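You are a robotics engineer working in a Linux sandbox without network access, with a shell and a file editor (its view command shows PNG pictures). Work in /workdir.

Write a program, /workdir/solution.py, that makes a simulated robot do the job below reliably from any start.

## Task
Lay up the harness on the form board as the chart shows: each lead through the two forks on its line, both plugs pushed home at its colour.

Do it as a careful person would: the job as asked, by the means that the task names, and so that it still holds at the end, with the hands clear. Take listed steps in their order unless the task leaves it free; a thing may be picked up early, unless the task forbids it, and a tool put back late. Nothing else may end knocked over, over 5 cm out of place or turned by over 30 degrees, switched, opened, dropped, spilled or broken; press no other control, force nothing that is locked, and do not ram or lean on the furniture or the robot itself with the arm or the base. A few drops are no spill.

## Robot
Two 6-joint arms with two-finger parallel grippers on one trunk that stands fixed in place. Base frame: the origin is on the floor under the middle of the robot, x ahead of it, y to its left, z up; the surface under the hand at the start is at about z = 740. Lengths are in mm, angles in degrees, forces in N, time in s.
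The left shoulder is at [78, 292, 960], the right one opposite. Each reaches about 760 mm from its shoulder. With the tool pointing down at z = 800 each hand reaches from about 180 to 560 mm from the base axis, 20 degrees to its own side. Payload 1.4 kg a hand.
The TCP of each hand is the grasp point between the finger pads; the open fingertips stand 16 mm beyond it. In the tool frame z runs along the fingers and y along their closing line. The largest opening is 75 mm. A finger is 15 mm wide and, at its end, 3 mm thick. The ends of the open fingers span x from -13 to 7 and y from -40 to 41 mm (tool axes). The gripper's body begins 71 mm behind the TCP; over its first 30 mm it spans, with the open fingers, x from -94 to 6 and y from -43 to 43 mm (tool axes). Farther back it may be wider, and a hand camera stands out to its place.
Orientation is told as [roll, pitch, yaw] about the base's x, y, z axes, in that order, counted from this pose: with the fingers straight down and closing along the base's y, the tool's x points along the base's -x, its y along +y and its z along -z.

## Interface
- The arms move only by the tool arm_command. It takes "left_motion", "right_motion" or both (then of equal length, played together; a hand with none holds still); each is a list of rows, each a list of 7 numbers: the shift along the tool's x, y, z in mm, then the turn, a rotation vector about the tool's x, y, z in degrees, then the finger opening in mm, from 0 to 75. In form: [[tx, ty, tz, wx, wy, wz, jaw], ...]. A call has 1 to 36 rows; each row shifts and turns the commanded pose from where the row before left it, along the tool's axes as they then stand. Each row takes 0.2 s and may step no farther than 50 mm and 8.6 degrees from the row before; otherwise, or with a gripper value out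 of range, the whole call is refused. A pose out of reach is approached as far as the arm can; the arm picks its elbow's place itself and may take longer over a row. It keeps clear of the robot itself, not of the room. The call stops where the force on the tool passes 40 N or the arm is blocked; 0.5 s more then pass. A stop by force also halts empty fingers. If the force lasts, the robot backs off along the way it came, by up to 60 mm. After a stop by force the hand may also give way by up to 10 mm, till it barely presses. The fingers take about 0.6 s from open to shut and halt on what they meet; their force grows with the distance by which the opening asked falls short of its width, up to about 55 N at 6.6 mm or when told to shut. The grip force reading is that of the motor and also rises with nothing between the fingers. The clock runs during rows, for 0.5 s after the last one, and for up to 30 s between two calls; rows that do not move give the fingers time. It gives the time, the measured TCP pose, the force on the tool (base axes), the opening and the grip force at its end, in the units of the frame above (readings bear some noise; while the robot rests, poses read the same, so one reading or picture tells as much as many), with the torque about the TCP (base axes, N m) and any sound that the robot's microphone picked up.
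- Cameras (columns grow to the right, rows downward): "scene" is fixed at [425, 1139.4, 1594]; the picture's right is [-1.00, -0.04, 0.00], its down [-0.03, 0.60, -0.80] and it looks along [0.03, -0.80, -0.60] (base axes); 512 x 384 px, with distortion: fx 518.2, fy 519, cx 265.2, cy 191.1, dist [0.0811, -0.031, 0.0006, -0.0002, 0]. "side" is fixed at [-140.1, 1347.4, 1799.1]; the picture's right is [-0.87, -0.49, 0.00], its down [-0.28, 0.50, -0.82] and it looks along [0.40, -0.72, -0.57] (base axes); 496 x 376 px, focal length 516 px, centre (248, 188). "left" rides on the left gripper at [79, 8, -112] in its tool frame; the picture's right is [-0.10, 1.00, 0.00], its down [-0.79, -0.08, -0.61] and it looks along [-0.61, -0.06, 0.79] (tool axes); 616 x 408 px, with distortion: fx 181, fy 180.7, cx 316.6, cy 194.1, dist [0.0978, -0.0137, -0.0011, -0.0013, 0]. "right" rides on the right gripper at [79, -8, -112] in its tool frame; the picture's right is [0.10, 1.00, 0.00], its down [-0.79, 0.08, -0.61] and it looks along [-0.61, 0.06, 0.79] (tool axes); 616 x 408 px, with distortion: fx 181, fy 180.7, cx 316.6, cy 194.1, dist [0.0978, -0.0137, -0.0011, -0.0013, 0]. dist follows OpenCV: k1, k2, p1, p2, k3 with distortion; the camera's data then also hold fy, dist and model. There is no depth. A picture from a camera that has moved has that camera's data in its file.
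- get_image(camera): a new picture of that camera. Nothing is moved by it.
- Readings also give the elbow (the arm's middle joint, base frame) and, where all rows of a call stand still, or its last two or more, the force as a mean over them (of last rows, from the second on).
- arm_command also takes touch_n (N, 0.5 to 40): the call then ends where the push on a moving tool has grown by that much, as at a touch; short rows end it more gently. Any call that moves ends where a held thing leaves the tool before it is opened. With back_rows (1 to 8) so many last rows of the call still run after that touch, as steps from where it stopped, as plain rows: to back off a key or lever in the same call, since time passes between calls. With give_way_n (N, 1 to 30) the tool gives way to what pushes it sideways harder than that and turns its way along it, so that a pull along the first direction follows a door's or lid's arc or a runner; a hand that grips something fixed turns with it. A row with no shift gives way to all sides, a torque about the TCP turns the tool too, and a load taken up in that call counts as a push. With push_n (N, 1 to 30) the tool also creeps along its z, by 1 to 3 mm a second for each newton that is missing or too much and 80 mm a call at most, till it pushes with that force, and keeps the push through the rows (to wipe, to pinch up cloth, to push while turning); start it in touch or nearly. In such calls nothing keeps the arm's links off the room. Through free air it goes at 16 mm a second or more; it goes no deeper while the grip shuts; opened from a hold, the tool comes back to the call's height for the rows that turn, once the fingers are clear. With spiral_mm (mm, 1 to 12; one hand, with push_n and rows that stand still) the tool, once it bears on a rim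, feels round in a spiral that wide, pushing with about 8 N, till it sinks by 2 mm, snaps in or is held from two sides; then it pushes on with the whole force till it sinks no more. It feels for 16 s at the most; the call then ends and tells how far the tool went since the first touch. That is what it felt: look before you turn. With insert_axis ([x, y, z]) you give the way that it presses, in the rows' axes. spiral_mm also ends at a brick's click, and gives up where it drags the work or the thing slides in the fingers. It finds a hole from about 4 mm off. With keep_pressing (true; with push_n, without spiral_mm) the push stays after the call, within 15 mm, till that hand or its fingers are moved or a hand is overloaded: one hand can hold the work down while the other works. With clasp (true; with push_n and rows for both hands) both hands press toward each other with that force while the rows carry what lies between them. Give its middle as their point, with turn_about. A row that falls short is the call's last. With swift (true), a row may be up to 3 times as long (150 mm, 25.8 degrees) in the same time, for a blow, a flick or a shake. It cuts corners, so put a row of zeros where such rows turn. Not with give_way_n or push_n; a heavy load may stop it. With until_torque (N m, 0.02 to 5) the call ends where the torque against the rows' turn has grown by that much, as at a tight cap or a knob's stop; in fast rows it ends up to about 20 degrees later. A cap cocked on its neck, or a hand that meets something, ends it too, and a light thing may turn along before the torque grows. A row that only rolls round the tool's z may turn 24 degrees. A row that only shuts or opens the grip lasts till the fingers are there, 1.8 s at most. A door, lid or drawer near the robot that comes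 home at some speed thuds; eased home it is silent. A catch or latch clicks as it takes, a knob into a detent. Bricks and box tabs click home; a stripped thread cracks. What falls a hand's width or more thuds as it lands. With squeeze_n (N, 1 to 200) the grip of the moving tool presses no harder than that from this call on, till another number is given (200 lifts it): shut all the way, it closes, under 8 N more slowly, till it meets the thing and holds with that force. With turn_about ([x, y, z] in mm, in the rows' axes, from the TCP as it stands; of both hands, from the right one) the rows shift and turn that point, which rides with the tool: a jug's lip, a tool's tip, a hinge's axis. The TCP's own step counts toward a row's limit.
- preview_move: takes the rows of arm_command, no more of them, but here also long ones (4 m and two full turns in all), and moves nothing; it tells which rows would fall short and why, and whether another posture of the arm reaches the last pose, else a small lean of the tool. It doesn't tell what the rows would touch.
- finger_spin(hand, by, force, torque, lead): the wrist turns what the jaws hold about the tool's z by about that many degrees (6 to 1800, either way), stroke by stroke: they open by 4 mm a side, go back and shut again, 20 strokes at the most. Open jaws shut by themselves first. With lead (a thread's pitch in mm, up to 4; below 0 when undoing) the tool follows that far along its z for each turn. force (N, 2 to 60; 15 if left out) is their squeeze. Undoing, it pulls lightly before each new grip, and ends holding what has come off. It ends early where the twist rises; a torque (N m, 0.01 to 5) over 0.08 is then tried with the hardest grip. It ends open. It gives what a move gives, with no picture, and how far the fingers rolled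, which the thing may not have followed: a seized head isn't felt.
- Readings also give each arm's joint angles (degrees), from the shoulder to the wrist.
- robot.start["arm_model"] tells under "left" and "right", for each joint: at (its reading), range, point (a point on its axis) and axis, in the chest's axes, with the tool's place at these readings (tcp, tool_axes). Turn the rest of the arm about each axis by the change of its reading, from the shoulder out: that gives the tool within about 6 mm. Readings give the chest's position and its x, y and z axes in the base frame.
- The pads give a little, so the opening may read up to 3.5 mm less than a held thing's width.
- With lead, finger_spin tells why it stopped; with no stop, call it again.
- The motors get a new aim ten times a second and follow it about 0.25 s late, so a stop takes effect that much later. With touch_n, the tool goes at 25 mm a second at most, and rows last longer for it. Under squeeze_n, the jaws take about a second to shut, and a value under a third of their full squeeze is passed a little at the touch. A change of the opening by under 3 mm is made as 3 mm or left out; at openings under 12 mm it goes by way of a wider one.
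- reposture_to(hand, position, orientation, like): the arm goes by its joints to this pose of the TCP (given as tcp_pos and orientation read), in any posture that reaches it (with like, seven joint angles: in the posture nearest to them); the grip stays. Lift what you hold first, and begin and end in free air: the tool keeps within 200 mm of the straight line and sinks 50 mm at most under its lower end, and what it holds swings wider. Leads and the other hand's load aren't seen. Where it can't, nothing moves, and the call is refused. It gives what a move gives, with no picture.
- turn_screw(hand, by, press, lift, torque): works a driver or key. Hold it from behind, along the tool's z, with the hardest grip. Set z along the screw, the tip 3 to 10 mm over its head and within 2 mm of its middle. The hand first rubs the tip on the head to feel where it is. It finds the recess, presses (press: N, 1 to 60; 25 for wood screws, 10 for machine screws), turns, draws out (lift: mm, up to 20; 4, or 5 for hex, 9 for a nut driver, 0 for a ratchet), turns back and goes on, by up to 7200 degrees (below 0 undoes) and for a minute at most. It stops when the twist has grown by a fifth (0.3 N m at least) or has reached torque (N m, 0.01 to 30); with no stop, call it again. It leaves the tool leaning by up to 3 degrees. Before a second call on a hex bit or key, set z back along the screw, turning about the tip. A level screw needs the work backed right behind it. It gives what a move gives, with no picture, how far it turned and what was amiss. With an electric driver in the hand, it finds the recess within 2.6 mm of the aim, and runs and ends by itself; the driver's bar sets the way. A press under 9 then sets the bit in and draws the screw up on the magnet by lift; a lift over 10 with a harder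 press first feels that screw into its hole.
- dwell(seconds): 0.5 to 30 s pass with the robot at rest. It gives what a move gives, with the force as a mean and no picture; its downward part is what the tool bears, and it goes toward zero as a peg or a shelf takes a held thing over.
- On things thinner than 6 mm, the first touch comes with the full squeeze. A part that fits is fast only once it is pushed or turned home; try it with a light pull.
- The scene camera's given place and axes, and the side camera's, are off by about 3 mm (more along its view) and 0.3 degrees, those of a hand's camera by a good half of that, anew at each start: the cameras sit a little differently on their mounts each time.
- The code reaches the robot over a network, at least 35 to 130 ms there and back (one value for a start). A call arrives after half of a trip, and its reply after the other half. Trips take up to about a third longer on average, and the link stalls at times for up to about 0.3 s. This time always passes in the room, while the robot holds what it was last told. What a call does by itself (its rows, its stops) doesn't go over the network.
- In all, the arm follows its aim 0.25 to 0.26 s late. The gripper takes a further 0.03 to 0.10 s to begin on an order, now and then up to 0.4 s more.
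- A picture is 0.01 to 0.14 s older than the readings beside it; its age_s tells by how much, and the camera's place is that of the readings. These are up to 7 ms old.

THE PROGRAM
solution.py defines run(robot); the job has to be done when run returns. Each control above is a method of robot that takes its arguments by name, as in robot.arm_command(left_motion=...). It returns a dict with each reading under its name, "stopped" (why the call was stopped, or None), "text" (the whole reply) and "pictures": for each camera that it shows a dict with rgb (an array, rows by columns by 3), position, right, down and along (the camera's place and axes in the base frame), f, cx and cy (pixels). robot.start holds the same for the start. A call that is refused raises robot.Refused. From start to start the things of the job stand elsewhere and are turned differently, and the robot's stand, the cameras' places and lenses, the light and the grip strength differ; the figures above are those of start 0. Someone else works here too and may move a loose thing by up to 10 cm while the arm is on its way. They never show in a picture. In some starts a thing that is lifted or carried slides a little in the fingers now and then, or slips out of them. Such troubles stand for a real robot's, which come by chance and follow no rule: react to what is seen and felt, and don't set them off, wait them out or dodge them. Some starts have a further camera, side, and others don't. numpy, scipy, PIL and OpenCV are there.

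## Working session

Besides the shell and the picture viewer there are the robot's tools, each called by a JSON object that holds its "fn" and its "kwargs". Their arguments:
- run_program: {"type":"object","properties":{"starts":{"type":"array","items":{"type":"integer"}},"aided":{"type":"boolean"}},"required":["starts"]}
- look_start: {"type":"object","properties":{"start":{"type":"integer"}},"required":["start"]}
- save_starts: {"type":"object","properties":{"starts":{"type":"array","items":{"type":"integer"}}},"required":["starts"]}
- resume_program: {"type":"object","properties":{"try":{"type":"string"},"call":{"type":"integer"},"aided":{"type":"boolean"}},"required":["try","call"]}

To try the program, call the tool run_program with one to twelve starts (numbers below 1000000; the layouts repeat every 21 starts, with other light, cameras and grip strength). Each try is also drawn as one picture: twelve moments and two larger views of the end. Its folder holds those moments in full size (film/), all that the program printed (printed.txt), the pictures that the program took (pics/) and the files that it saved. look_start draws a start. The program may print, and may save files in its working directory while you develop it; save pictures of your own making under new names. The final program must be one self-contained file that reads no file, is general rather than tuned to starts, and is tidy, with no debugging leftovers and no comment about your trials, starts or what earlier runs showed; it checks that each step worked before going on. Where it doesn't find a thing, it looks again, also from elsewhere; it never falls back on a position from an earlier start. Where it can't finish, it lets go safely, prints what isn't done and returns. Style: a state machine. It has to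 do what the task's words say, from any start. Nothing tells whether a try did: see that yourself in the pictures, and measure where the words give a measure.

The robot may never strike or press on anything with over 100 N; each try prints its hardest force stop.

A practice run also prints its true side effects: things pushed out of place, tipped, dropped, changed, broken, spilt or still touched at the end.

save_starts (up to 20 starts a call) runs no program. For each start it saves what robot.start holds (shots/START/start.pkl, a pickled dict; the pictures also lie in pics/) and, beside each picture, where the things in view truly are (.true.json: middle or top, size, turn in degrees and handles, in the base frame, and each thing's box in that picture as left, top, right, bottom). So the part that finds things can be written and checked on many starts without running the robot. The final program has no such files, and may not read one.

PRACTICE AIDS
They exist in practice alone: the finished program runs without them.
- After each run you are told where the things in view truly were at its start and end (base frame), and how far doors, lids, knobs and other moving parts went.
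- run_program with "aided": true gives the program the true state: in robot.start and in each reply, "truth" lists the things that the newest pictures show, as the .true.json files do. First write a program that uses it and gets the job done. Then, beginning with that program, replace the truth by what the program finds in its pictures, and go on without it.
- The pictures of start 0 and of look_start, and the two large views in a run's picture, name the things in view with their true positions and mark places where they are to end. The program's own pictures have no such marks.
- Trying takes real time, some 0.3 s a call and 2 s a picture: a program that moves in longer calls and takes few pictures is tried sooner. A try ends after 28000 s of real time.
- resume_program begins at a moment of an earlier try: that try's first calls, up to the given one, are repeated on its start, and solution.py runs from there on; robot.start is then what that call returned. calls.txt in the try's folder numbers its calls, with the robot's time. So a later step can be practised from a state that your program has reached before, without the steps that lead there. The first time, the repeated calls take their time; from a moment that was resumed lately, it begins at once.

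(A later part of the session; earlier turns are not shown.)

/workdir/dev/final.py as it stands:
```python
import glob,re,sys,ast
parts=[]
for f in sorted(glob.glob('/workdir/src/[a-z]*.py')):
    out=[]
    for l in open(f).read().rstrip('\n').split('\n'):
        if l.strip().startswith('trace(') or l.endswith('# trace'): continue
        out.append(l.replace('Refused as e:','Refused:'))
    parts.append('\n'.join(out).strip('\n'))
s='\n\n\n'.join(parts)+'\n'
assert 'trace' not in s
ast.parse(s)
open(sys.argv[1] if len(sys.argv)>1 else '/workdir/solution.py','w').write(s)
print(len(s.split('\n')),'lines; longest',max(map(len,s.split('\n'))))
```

```bash
cd /workdir; python3 dev/final.py tmp/final_v2.py; diff tmp/final_v1.py tmp/final_v2.py; sed -n 1,480p tmp/final_v2.py
```

```text
1714 lines; longest 120
1034,1035c1034,1037
< def misses_fork(views, board, colour, fork):
<     """Whether several views agree that a lead passes a fork elsewhere than between its prongs."""
---
> def misses_fork(views, board, colour, fork, uppermost):
>     """Whether several views tell that a lead doesn't pass between a fork's prongs.
> 
>     The uppermost lead has to show there. Another may be covered, so it has to show plainly elsewhere."""
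1048c1050,1051
<     return worth[~inside].max() > max(0.62, worth[inside].max() + 0.05)
---
>     between, elsewhere = worth[inside].max(), worth[~inside].max()
>     return between < max(0.45, elsewhere - 0.15) if uppermost else elsewhere > max(0.8, between + 0.15)
1374c1377,1378
<         self.leads, self.waiting, self.caught, self.done, self.fork_views = {}, [], set(), set(), []
---
>         self.leads, self.waiting, self.caught, self.done = {}, [], set(), set()
>         self.uppermost, self.fork_views = None, []
1608a1613
>         self.uppermost = self.colour
1664c1669,1670
<         if any(misses_fork(self.fork_views, rig.board, self.colour, fork) for fork in forks):
---
>         uppermost = self.colour == self.uppermost
>         if any(misses_fork(self.fork_views, rig.board, self.colour, fork, uppermost) for fork in forks):
"""Lays up a harness of four leads on a form board with two arms.

Each lead is taken by its plugs, one in each hand, lowered into its two forks and plugged in at its colour.
The board, the leads and the plugs are found in the pictures. The hand cameras also correct the arms' readings.

The states of the job (class Job):
    first:              find_the_board > calibrate > survey
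    for each lead:      next_lead > locate > pick > lift > lay > plug_in > release > inspect_plugs > inspect_forks
    for a better grip:  hoist or set_down, then locate or pick again
    after a setback:    take_stock; if nothing helps, give_up_lead
    last:               finish
"""

import contextlib
import itertools

import cv2
import numpy as np
from scipy.spatial.transform import Rotation

# ---------------------------------------------------------------- poses (4 x 4, mm and degrees)

X, Y, Z = np.eye(3)
DOWN = np.diag([-1.0, 1.0, -1.0])


def turn(vector):
    """Rotation matrix of a rotation vector in degrees."""
    return cv2.Rodrigues(np.radians(np.asarray(vector, float)))[0]


def turn_of(matrix):
    return np.degrees(Rotation.from_matrix(matrix).as_rotvec())


def pose(position=(0, 0, 0), rotation=np.eye(3)):
    out = np.eye(4)
    out[:3, :3], out[:3, 3] = rotation, position
    return out


def inv(t):
    return pose(-t[:3, :3].T @ t[:3, 3], t[:3, :3].T)


def apply(t, points):
    return np.asarray(points, float) @ t[:3, :3].T + t[:3, 3]


def shifted(t, shift):
    return pose(t[:3, 3] + shift, t[:3, :3])


def nudged(t, step):
    """The pose shifted by step[:3] and turned about its own origin by step[3:], in outer axes."""
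    return pose(t[:3, 3] + step[:3], turn(step[3:]) @ t[:3, :3])


def step_between(a, b):
    """The step that nudges a to b."""
    return np.r_[b[:3, 3] - a[:3, 3], turn_of(b[:3, :3] @ a[:3, :3].T)]


def norm(v):
    return np.linalg.norm(v, axis=-1)


def unit(v):
    v = np.asarray(v, float)
    return v / np.maximum(norm(v), 1e-9)[..., None]


def ray_hits_boxes(origins, directions, boxes, reach=np.inf):
    """Whether each ray meets one of the axis-parallel boxes (n, 2, 3) within reach times its direction."""
    d = np.where(np.abs(directions) < 1e-9, 1e-9, directions)[:, None]
    o = np.broadcast_to(origins, directions.shape)[:, None]
    t0, t1 = (boxes[None, :, 0] - o) / d, (boxes[None, :, 1] - o) / d
    enter, leave = np.minimum(t0, t1).max(2), np.maximum(t0, t1).min(2)
    return ((leave > np.maximum(enter, 0)) & (enter < reach)).any(1)


# ---------------------------------------------------------------- the arms' kinematics

JOINT_RANGE = np.array([[-148, 173], [-88, 118], [2, 175], [-88, 88], [2, 178], [-118, 118]], float)
SHOULDER_OUT, UPPER_ARM, FOREARM, WRIST = 20.0, 264.0, np.array([245.0, 0, 60.0]), 74.0
HAND = np.array([-44.0, 0, -166.3])
FOREARM_LENGTH = float(norm(FOREARM))
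FOREARM_ANGLE = float(np.degrees(np.arctan2(FOREARM[2], FOREARM[0])))
FULL_STRETCH = UPPER_ARM + FOREARM_LENGTH
FINGERTIP, FINGER_EDGE, WIDEST = 16.0, 5.5, 75.0


class Chain:
    """Forward and inverse kinematics of one arm."""

    def __init__(self, base, mirror):
        self.base, self.mirror = np.asarray(base, float), mirror

    def frames(self, q):
        """Points and axes of the six joints, and the tool's pose."""
        m = self.mirror
        axes = (m * Z, Y, Y, Y, -m * X, -m * Z)
        links = (SHOULDER_OUT * X, UPPER_ARM * Z, FOREARM, -WRIST * Z, 0 * Z, HAND)
        p, r, points, directions = self.base, np.eye(3), [], []
        for axis, angle, link in zip(axes, q - np.array([0, 0, 90, 90, 90, 0]), links):
            points.append(p)
            directions.append(r @ axis)
            r = r @ turn(axis * angle)
            p = p + r @ link
        return np.array(points), np.array(directions), pose(p, r @ DOWN)

    def forward(self, q):
        return self.frames(q)[2]

    def jacobian(self, q, point=None):
        """Motion of a point on the tool (mm) and the tool's turn (degrees) for a degree of each joint."""
        points, axes, tool = self.frames(q)
        point = tool[:3, 3] if point is None else point
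        return np.hstack([np.radians(np.cross(axes, point - points)), axes]).T

    def solve(self, tool):
        """Joint angles for a pose, and how far the wrist stands from the shoulder."""
        r = tool[:3, :3] @ DOWN
        wrist = tool[:3, 3] - r @ HAND - self.base
        heading = np.degrees(np.arctan2(wrist[1], wrist[0]))
        back = turn(-heading * Z)
        m = back @ r
        pitch, side, roll = np.degrees([np.arctan2(m[0, 2], m[2, 2]), -np.arcsin(np.clip(m[1, 2], -1, 1)),
                                        np.arctan2(m[1, 0], m[1, 1])])
        w = back @ wrist + turn(pitch * Y) @ (WRIST * Z) - SHOULDER_OUT * X
        stretch = np.hypot(w[0], w[2])
        cosine = (stretch ** 2 - UPPER_ARM ** 2 - FOREARM_LENGTH ** 2) / (2 * UPPER_ARM * FOREARM_LENGTH)
        bend = np.arccos(np.clip(cosine, -1, 1))
        lead = np.arctan2(FOREARM_LENGTH * np.sin(bend), UPPER_ARM + FOREARM_LENGTH * np.cos(bend))
        q2, q3 = np.degrees(np.arctan2(w[0], w[2]) - lead), np.degrees(bend) + FOREARM_ANGLE
        return np.array([self.mirror * heading, q2, q3, pitch + 180 - q2 - q3,
                         90 - self.mirror * side, -self.mirror * roll]), stretch

    def margin(self, tool):
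        """How well a pose lies in reach: the least travel that a joint, or the stretched arm, has to spare."""
        q, stretch = self.solve(tool)
        return min((FULL_STRETCH - stretch) / 2.5, np.min(q - JOINT_RANGE[:, 0]), np.min(JOINT_RANGE[:, 1] - q))


# ---------------------------------------------------------------- the form board and the plugs
# Board frame: origin in the middle of the board's top, y along it towards the socket strip.

COLOURS = ("red", "green", "blue", "yellow")
BOARD_HALF = np.array([104.8, 329.6])
BOARD_THICKNESS = 12.0
HOUSING_HEIGHT, HOUSING_DEPTH, HOUSING_HALF_WIDTH, STRIP_HALF_WIDTH = 38.0, 34.0, 20.0, 88.0
HOLE_HEIGHT, HOLE_HALF = 20.0, (7.3, 4.7)
FORKS = np.array([[0.0, 120.0], [40.0, -20.0], [-40.0, -20.0]])
# For each line: its socket in the strip, its second fork, its single socket, and its offset in the forks.
LINES = {"red": ((22, 269.8), 1, (78, -170.2), 5.0), "blue": ((-66, 269.8), 1, (28, -280.2), 1.6),
         "yellow": ((66, 269.8), 2, (-26, -260.2), -1.7), "green": ((-22, 269.8), 2, (-78, -150.2), -5.3)}
HOUSINGS = np.array([[(-STRIP_HALF_WIDTH, 269.8, 0), (STRIP_HALF_WIDTH, 269.8 + HOUSING_DEPTH, HOUSING_HEIGHT)]]
                    + [[(x - HOUSING_HALF_WIDTH, y - HOUSING_DEPTH, 0), (x + HOUSING_HALF_WIDTH, y, HOUSING_HEIGHT)]
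                       for _, _, (x, y), _ in LINES.values()])

# Plug frame: origin in the middle of the body, y towards the nose, z through the broad face.
BODY_HALF, NOSE_LENGTH = np.array([10.0, 14.0, 7.5]), 12.0
BOOT, NOSE_TIP = -(BODY_HALF[1] + 4) * Y, (BODY_HALF[1] + NOSE_LENGTH) * Y
END_FOR_END = pose(NOSE_LENGTH / 2 * Y, turn(180 * Z))
# The body, the nose up to its chamfer, and the boot.
PLUG_BOXES = np.array([[-BODY_HALF, BODY_HALF], [(-7, 14, -4.5), (7, 24.5, 4.5)], [(-4.5, -28, -4.5), (4.5, -14, 4.5)]])
BODY_ROUNDING, NOSE_ROUNDING = 1.4, 0.1
# Half the length, y and z of the dark line at the nose's root and of the edge of its dark tip.
NOSE_LINES = ((5.5, 14.0, 5.0), (4.0, 26.0, 2.5))
# From the middle of one plug's body to the other's.
LEAD_LENGTH = {"red": 486.0, "green": 466.0, "blue": 611.0, "yellow": 591.0}


def rest_height(points):
    """Height of the surface (board frame) under points: the board or the table."""
    return np.where(np.all(np.abs(points[..., :2]) < BOARD_HALF, -1), 0.0, -BOARD_THICKNESS)


def lying_level(board, plug):
    """The height (base frame) of a plug's middle when it lies on what is under it."""
    return board[2, 3] + rest_height(apply(inv(board), plug[:3, 3])) + BODY_HALF[2]


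def board_marks():
    """Points on the board's lines and edges: place, way along, way to the marked side, kind, colour."""
    marks = []

    def stroke(a, b, side, kind, colour, count, margin):
        a, b = np.asarray(a, float), np.asarray(b, float)
        for t in np.linspace(margin, 1 - margin, count):
            marks.append((a + (b - a) * t, unit(b - a), side, kind, colour))

    def rectangle(middle, u, v, inward, kind, colour, counts, margin=0.2):
        for a, b, count in ((u, v, counts[0]), (-u, v, counts[0]), (v, u, counts[1]), (-v, u, counts[1])):
            stroke(middle + a - b, middle + a + b, -inward * unit(a), kind, colour, count, margin)

    rectangle(0 * Z, BOARD_HALF[0] * X, BOARD_HALF[1] * Y, 1, "rim", "white", (60, 24), 0.02)
    for colour, (a, fork, b, offset) in LINES.items():
        line = [a, (a[0], a[1] - 36), FORKS[0] + (offset, 0), FORKS[fork] + (0.9 * offset, 0), (b[0], b[1] + 36), b]
        for i, (count, margin) in enumerate(((4, 0.15), (10, 0.22), (10, 0.18), (12, 0.15), (4, 0.15))):
            stroke([*line[i], 0], [*line[i + 1], 0], X, "line", colour, count, margin)
        for (x, y), way in ((a, 1), (b, -1)):
            label = np.array([x, y + 11.2 * way, HOUSING_HEIGHT + 0.3])
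            rectangle(label, 13.05 * X, 9.1 * Y, 1, "label", colour, (5, 7))
            rectangle(np.array([x, y, HOLE_HEIGHT]), HOLE_HALF[0] * X, HOLE_HALF[1] * Z, -1, "hole", "grey", (3, 3))
    for fork, angle in itertools.product(FORKS, np.arange(16) * 22.5 + 11):
        out = turn(angle * Z) @ X
        marks.append((np.r_[fork, 0.8] + 16 * out, np.cross(Z, out), out, "foot", "white"))
    return [np.array(column) for column in zip(*marks)]


MARK_POINT, MARK_ALONG, MARK_SIDE, MARK_KIND, MARK_COLOUR = board_marks()


# ---------------------------------------------------------------- pictures

def sample(image, points):
    """Bilinear values of an image at pixel positions of any shape (..., 2)."""
    flat = np.asarray(points, np.float32).reshape(-1, 2)
    count = len(flat)
    grid = np.resize(flat, (count // 1000 + 1, 1000, 2)) if count else np.zeros((1, 1, 2), np.float32)
    values = cv2.remap(image, grid, None, cv2.INTER_LINEAR, borderMode=cv2.BORDER_REPLICATE)
    return values.reshape(-1, *image.shape[2:])[:count].reshape(*np.shape(points)[:-1], *image.shape[2:])


def best_peaks(response, offsets, floor, spread):
    """For each row the strongest peak near offset 0: its offset, and whether there is one."""
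    mid, before, after = response[:, 1:-1], response[:, :-2], response[:, 2:]
    worth = np.where((mid >= before) & (mid > after) & (mid > np.reshape(floor, (-1, 1))), mid, 0)
    worth = worth * np.exp(-0.5 * (offsets[1:-1] / spread) ** 2)
    i, rows = worth.argmax(1), np.arange(len(worth))
    b, m, a = before[rows, i], mid[rows, i], after[rows, i]
    fine = 0.5 * (b - a) / np.minimum(b - 2 * m + a, -1e-9)
    return offsets[i + 1] + np.clip(fine, -1, 1) * (offsets[1] - offsets[0]), worth[rows, i] > 0


def robust_step(residuals, state, centre, weights, scale):
    """One Gauss-Newton step on residuals(state), drawn towards centre; gives the new state and its covariance."""
    r = residuals(state)
    jac = np.stack([(residuals(state + 0.01 * e) - r) / 0.01 for e in np.eye(len(state))], 1)
    w = 4 / (1 + (r / scale) ** 2) ** 2
    covariance = np.linalg.inv(jac.T @ (jac * w[:, None]) + np.diag(weights))
    return state - covariance @ (jac.T @ (w * r) + weights * (state - centre)), covariance


class View:
    """A picture with its camera. The camera's pose (x right, y down, z along) is refined against the board."""

    def __init__(self, picture, usual_white=np.zeros(3)):
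        u, _, vt = np.linalg.svd(np.array([picture["right"], picture["down"], picture["along"]], float).T)
        self.camera = pose(picture["position"], u @ vt)
        self.focal = np.array([picture["f"], picture.get("fy", picture["f"])], float)
        self.centre = np.array([picture["cx"], picture["cy"]], float)
        self.dist = np.asarray(picture.get("dist", np.zeros(5)), float)
        rgb = np.asarray(picture["rgb"], np.float32)
        self.size = np.array(rgb.shape[1::-1])
        brightest = np.median(rgb[rgb.min(2) >= np.percentile(rgb.min(2), 97)], 0)
        self.white = brightest if brightest.sum() > 0.85 * usual_white.sum() else usual_white
        self.rgb = rgb / self.white.astype(np.float32)
        r, g, b = self.rgb.transpose(2, 0, 1)
        self.maps = {"red": np.maximum(0, r - g - 0.25 * np.maximum(g - b, 0)) / 0.6,
                     "green": np.maximum(0, g - r - 0.4 * np.maximum(b - g, 0)) / 0.35,
                     "blue": np.maximum(0, b - g - 0.08) / 0.4,
                     "yellow": np.maximum(0, np.minimum(r, g) - b) / 0.65,
                     "white": self.rgb.min(2), "grey": self.rgb.mean(2)}
        self.blocked, self.fingers = np.zeros(rgb.shape[:2], bool), np.zeros(rgb.shape[:2], np.float32)
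        self.purities = {}
        # For a hand's picture: the tool's read and true pose, the time, and the doubt (mm) about its height.
        self.read, self.tool, self.time, self.doubt = None, None, 0.0, 0.0

    def purity(self, colour):
        """From 0 to 1, how surely each pixel has a lead's colour, be it lit or shaded."""
        if colour not in self.purities:
            r, g, b = self.rgb.transpose(2, 0, 1)
            lead, low, high = {"red": (r - np.maximum(g, b) - 2 * np.maximum(g - b - 0.05, 0), 0.2, 0.45),
                               "green": (g - np.maximum(r, b), 0.1, 0.3),
                               "blue": (b - np.maximum(r, g), 0.27, 0.42),
                               "yellow": (np.minimum(r, g) - b - np.abs(r - 1.1 * g), 0.15, 0.4)}[colour]
            self.purities[colour] = np.clip((lead / (self.rgb.max(2) + 0.06) - low) / (high - low), 0, 1)
        return self.purities[colour]

    def project(self, points, camera=None):
        camera = self.camera if camera is None else camera
        q = (np.asarray(points, float) - camera[:3, 3]) @ camera[:3, :3]
        depth = np.maximum(q[..., 2], 1e-3)
        x, y = np.clip(q[..., 0] / depth, -3, 3), np.clip(q[..., 1] / depth, -3, 3)
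        k1, k2, p1, p2, k3 = self.dist
        r2 = x * x + y * y
        radial = 1 + r2 * (k1 + r2 * (k2 + r2 * k3))
        uv = np.stack([x * radial + 2 * p1 * x * y + p2 * (r2 + 2 * x * x),
                       y * radial + p1 * (r2 + 2 * y * y) + 2 * p2 * x * y], -1) * self.focal + self.centre
        corner = np.sum((self.size / 2 / self.focal) ** 2)
        return np.where(((q[..., 2] < 5) | (r2 > 1.2 * corner))[..., None], -1e3, uv)

    def rays(self, pixels):
        matrix = np.array([[self.focal[0], 0, self.centre[0]], [0, self.focal[1], self.centre[1]], [0, 0, 1]])
        xy = cv2.undistortPoints(np.asarray(pixels, float).reshape(-1, 1, 2), matrix, self.dist)[:, 0]
        return np.c_[xy, np.ones(len(xy))] @ self.camera[:3, :3].T

    def open_at(self, pixels, border=3):
        """Whether pixels lie in the picture and clear of the robot."""
        inside = np.all((pixels > border) & (pixels < self.size - 1 - border), -1)
        u, v = np.moveaxis(np.clip(np.round(pixels), 0, self.size - 1).astype(int), -1, 0)
        return inside & ~self.blocked[v, u]

    def block_gripper(self):
        """Marks the hand's own dark fingers and body in a hand camera's picture."""
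        zone = np.zeros(self.blocked.shape, np.uint8)
        outline = np.array([(-62, -32), (62, -32), (168, 70), (100, 215), (-100, 215), (-168, 70)])
        cv2.fillPoly(zone, [np.round(outline * self.focal / 181 + self.centre).astype(np.int32)], 1)
        smooth = cv2.blur(self.rgb, (3, 3))
        dark = (smooth.max(2) < 0.36) & (np.ptp(smooth, axis=2) < 0.06)
        self.fingers = cv2.morphologyEx(zone & dark, cv2.MORPH_OPEN, np.ones((3, 3), np.uint8)).astype(np.float32)
        self.blocked = cv2.dilate(self.fingers.astype(np.uint8), np.ones((5, 5), np.uint8)) > 0

    # ---- the board

    def match_board(self, camera, span):
        """Looks across each visible mark for its line or edge. The camera is given in the board's frame."""
        uv = self.project(MARK_POINT, camera)
        along = unit(self.project(MARK_POINT + MARK_ALONG, camera) - uv)
        normal = along[:, ::-1] * (-1, 1)
        scale = np.sum((self.project(MARK_POINT + MARK_SIDE, camera) - uv) * normal, 1)
        normal, scale = normal * np.sign(scale)[:, None], np.abs(scale)
        sight = camera[:3, 3] - MARK_POINT
        use = self.open_at(uv) & (scale > 0.12) & (scale < 20)
        use &= ~ray_hits_boxes(MARK_POINT, sight, HOUSINGS + [[1.0], [-1.0]], 1)
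        use &= ~((MARK_KIND == "hole") & ((sight[:, 1] * MARK_POINT[:, 1] > 0) | (scale < 0.7)))
        use &= ~((MARK_KIND == "foot") & (scale < 0.6))
        index = np.flatnonzero(use)
        offsets = np.arange(-span - 4, span + 4.01, 0.5)
        points = uv[index, None] + offsets[:, None] * normal[index, None]
        profiles = np.zeros(points.shape[:2], np.float32)
        for colour in set(MARK_COLOUR[index]):
            rows = MARK_COLOUR[index] == colour
            profiles[rows] = sample(self.maps[colour], points[rows])
        is_line = MARK_KIND[index] == "line"
        inner = offsets[7:-7]
        sigma = np.where(is_line, np.clip(1.3 * scale[index], 0.75, 3), 1.0)[:, None, None]
        s = (offsets[None, None] - inner[None, :, None]) / sigma
        kernel = np.where(is_line[:, None, None], 0.2 * (1 - s * s), 0.5 * s) * np.exp(-0.5 * s * s) / sigma
        response = np.einsum("nij,nj->ni", kernel - kernel.mean(2, keepdims=True), profiles)
        floor = np.where(is_line, 0.035, np.where(np.isin(MARK_KIND[index], ("hole", "foot")), 0.1, 0.22))
        found, ok = best_peaks(response, inner, floor, 0.8 * span)
        return index[ok], (uv[index] + found[:, None] * normal[index])[ok], normal[index][ok], len(index)

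    def coarse_turn(self, frame, mount, extent):
        """The turn of the camera's carrier that lays the board's coloured marks best on their colours."""
        coloured = np.isin(MARK_COLOUR, COLOURS)
        points = (MARK_POINT + 3 * MARK_SIDE * (MARK_KIND == "label")[:, None])[coloured]
        layer = np.array([COLOURS.index(c) for c in MARK_COLOUR[coloured]])
        distance = np.stack([cv2.distanceTransform((self.maps[c] < 0.35).astype(np.uint8), cv2.DIST_L2, 3)
                             for c in COLOURS])
        best = np.zeros(3)
        for stride, count in ((2.0, int(np.ceil(extent / 2))), (1.0, 1)):
            near = np.exp(-0.5 * (np.minimum(distance, 99) / (2.5 * stride)) ** 2)
            scores = []
            for cell in itertools.product(range(-count, count + 1), repeat=3):
                angles = best + stride * np.array(cell)
                uv = self.project(points, nudged(frame, np.r_[0, 0, 0, angles]) @ mount)
                seen = self.open_at(uv, 0)
                u, v = np.round(uv[seen]).astype(int).T
                scores.append((near[layer[seen], v, u].sum() + 0.5 * np.sum(~seen) - 0.05 * angles @ angles, *angles))
            best = np.array(max(scores)[1:])
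        return best

    def fit_board(self, frame, mount, spread, start=np.zeros(6), spans=(9, 7, 5, 3, 2.5, 2.5)):
        """Refines frame (in the board's frame), which carries the camera at mount.

        Gives the step found, its covariance, and the counts of marks that fit and that should show."""
        state, weights = np.array(start, float), 1 / np.asarray(spread, float) ** 2
        covariance, fitting, shown = np.diag(1 / weights), 0, 0
        for span in spans:
            index, found, normal, shown = self.match_board(nudged(frame, state) @ mount, span)
            if len(index) < 12:
                return state, covariance, 0, shown

            def residuals(x):
                return np.sum((self.project(MARK_POINT[index], nudged(frame, x) @ mount) - found) * normal, 1)

            for _ in range(3):
                state, covariance = robust_step(residuals, state, 0, weights, span / 2.5)
            fitting = int(np.sum(np.abs(residuals(state)) < 0.7))
        return state, covariance, fitting, shown

    # ---- plugs

    def plug_edges(self, plug, board):
        """Points (plug frame) on the plug's visible edges, their pixels, normals there, and which are on its outline.

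        The others are where the nose begins and where its dark tip does. A normal points outwards or forwards."""
        eye = apply(inv(plug), self.camera[:3, 3])
        edges = [(np.array([x, y, z * np.sign(eye[2])]), X, Y, 0 * Y, 0, False)
                 for half, y, z in NOSE_LINES for x in np.linspace(-half, half, 8)]
        for (low, high), rounding, ways in zip(PLUG_BOXES, (BODY_ROUNDING, NOSE_ROUNDING), ((0, 1, 2), (1,))):
            middle, half = (low + high) / 2, (high - low) / 2
            for k, si, sj in itertools.product(ways, (-1, 1), (-1, 1)):
                ni, nj, way = si * np.eye(3)[k - 1], sj * np.eye(3)[k - 2], np.eye(3)[k]
                edge = middle + (ni + nj) * half
                if (ni @ (eye - edge)) * (nj @ (eye - edge)) < 0:
                    edges += [(edge + t * way, way, ni + nj, ni + nj, rounding, True)
                              for t in np.linspace(1.5 - half[k], half[k] - 1.5, int(half[k] * 0.7) + 1)]
        points, along, outward, corner, rounding, outline = map(np.array, zip(*edges))
        across = unit(np.cross(along, eye - points))
        across *= np.sign(np.sum(across * outward, 1))[:, None]
        free = ~ray_hits_boxes(points + 1.5 * unit(eye - points), eye - points, PLUG_BOXES)
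        for gap in (0.5, 2.0):
            free &= ~outline | ~ray_hits_boxes(eye, points + gap * across - eye, PLUG_BOXES)
        points = points + rounding[:, None] * (across - corner)
        on_board, camera = apply(inv(board) @ plug, points), apply(inv(board), self.camera[:3, 3])
        free &= ~ray_hits_boxes(on_board, camera - on_board, HOUSINGS + [[-1.5], [1.5]], 1)
        uv = self.project(apply(plug, points))
        normal = unit(self.project(apply(plug, points + along)) - uv)[:, ::-1] * (-1, 1)
        normal *= np.sign(np.sum((self.project(apply(plug, points + across)) - uv) * normal, 1))[:, None]
        free &= np.all((uv > 3) & (uv < self.size - 4), 1)
        for side in (-1.5, 1.5):
            free &= sample(self.fingers, uv + side * normal) < 0.5 + (side > 0)
        return points[free], uv[free], normal[free], outline[free]

    def match_plug(self, plug, board, colour, span):
        """Looks across the plug's outline for its colour's edge, and across its nose for the shade at both ends."""
        points, uv, normal, outline = self.plug_edges(plug, board)
        uv = uv + 0.7 * normal * outline[:, None]
        offsets = np.arange(-span - 3, span + 3.01, 0.5)
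        lines = uv[:, None] + offsets[:, None] * normal[:, None]
        pure, light = sample(self.purity(colour), lines), sample(self.rgb, lines).max(2)
        s = offsets[None] - offsets[5:-5, None]
        falling, dip = (-0.5 * s * np.exp(-0.5 * s * s)).T, ((3 * s * s - 1) * np.exp(-1.5 * s * s)).T
        at_tip = points[:, 1:2] > NOSE_TIP[1] - 1
        shading = np.where(at_tip, light @ (-s * np.exp(-s * s)).T, 3 * light @ (dip - dip.mean(0)))
        shading *= pure @ np.abs(falling) > np.where(at_tip, 0.7, 1.3)
        response = np.where(outline[:, None], pure @ falling, 4.5 * shading)
        found, ok = best_peaks(response, offsets[5:-5], 0.35, 0.8 * span)
        edge = uv + found[:, None] * normal
        close = np.arange(-2.5, 2.51, 0.25)
        for _ in range(3):
            colours = sample(self.rgb, edge[:, None] + close[:, None] * normal[:, None])
            own, other = colours[:, :3].mean(1), colours[:, -3:].mean(1)
            contrast = own - other
            share = np.einsum("nij,nj->ni", colours - other[:, None], contrast) / (norm(contrast)[:, None] ** 2 + 1e-6)
            edge += (np.clip((np.clip(share, -0.1, 1.1).mean(1) - 0.5) * 5.25, -1, 1) * outline)[:, None] * normal
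        ok &= outline | (span < 5)
        return points[ok], edge[ok], normal[ok], outline[ok], np.sum(outline)

    def fit_plug(self, board, colour, guess, spread, pivot=np.zeros(3), spans=(8, 6, 4, 3, 2.5, 2.5)):
        """Refines a plug's pose by its edges, within spread along and about its own axes through pivot.

        Gives the pose and the share of the outline that fits."""
        def moved(x):
            return guess @ nudged(pose(pivot), x[:6]) @ pose(-pivot)

        state, weights, share = np.zeros(7), 1 / np.r_[spread, 0.6] ** 2, 0.0
        for span in spans:
            points, found, normal, outline, shown = self.match_plug(moved(state), board, colour, span)
            if np.sum(outline) < 8:
                return guess, 0.0

            def residuals(x):
                return np.sum((self.project(apply(moved(x), points)) - found) * normal, 1) + x[6] * outline

            for _ in range(3):
                state, _ = robust_step(residuals, state, 0, weights, span / 2.2)
            share = np.sum(np.abs(residuals(state)[outline]) < 0.8) / max(shown, 20)
        return moved(state), share


def fingertips(views, mount, opening):
    """The point between the open fingers' tips (tool frame), or None unless both have shown against the board."""
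    brightest, view, pixels, zoom = np.max([v.maps["grey"] for v in views], 0), views[0], [], 4
    window = np.stack(np.meshgrid(np.arange(-12 * zoom, 12 * zoom), np.arange(-8 * zoom, 12 * zoom)), -1) / zoom
    for side in (-1, 1):
        grid = view.project([FINGER_EDGE, side * (opening / 2 + 1.5), FINGERTIP], mount) + window
        patch = sample(brightest, grid)
        ground = np.median(patch[:8 * zoom])
        finger = patch < (ground + patch.min()) / 2
        top = len(finger) - np.argmax(finger[::-1].sum(1) < 2 * zoom)
        tip = finger[top:top + 3 * zoom]
        if ground < 0.6 or len(tip) < 3 * zoom or np.ptp(np.nonzero(tip)[1]) > 8 * zoom:
            return None
        pixels.append(grid[top:top + 3 * zoom][tip].mean(0))
```

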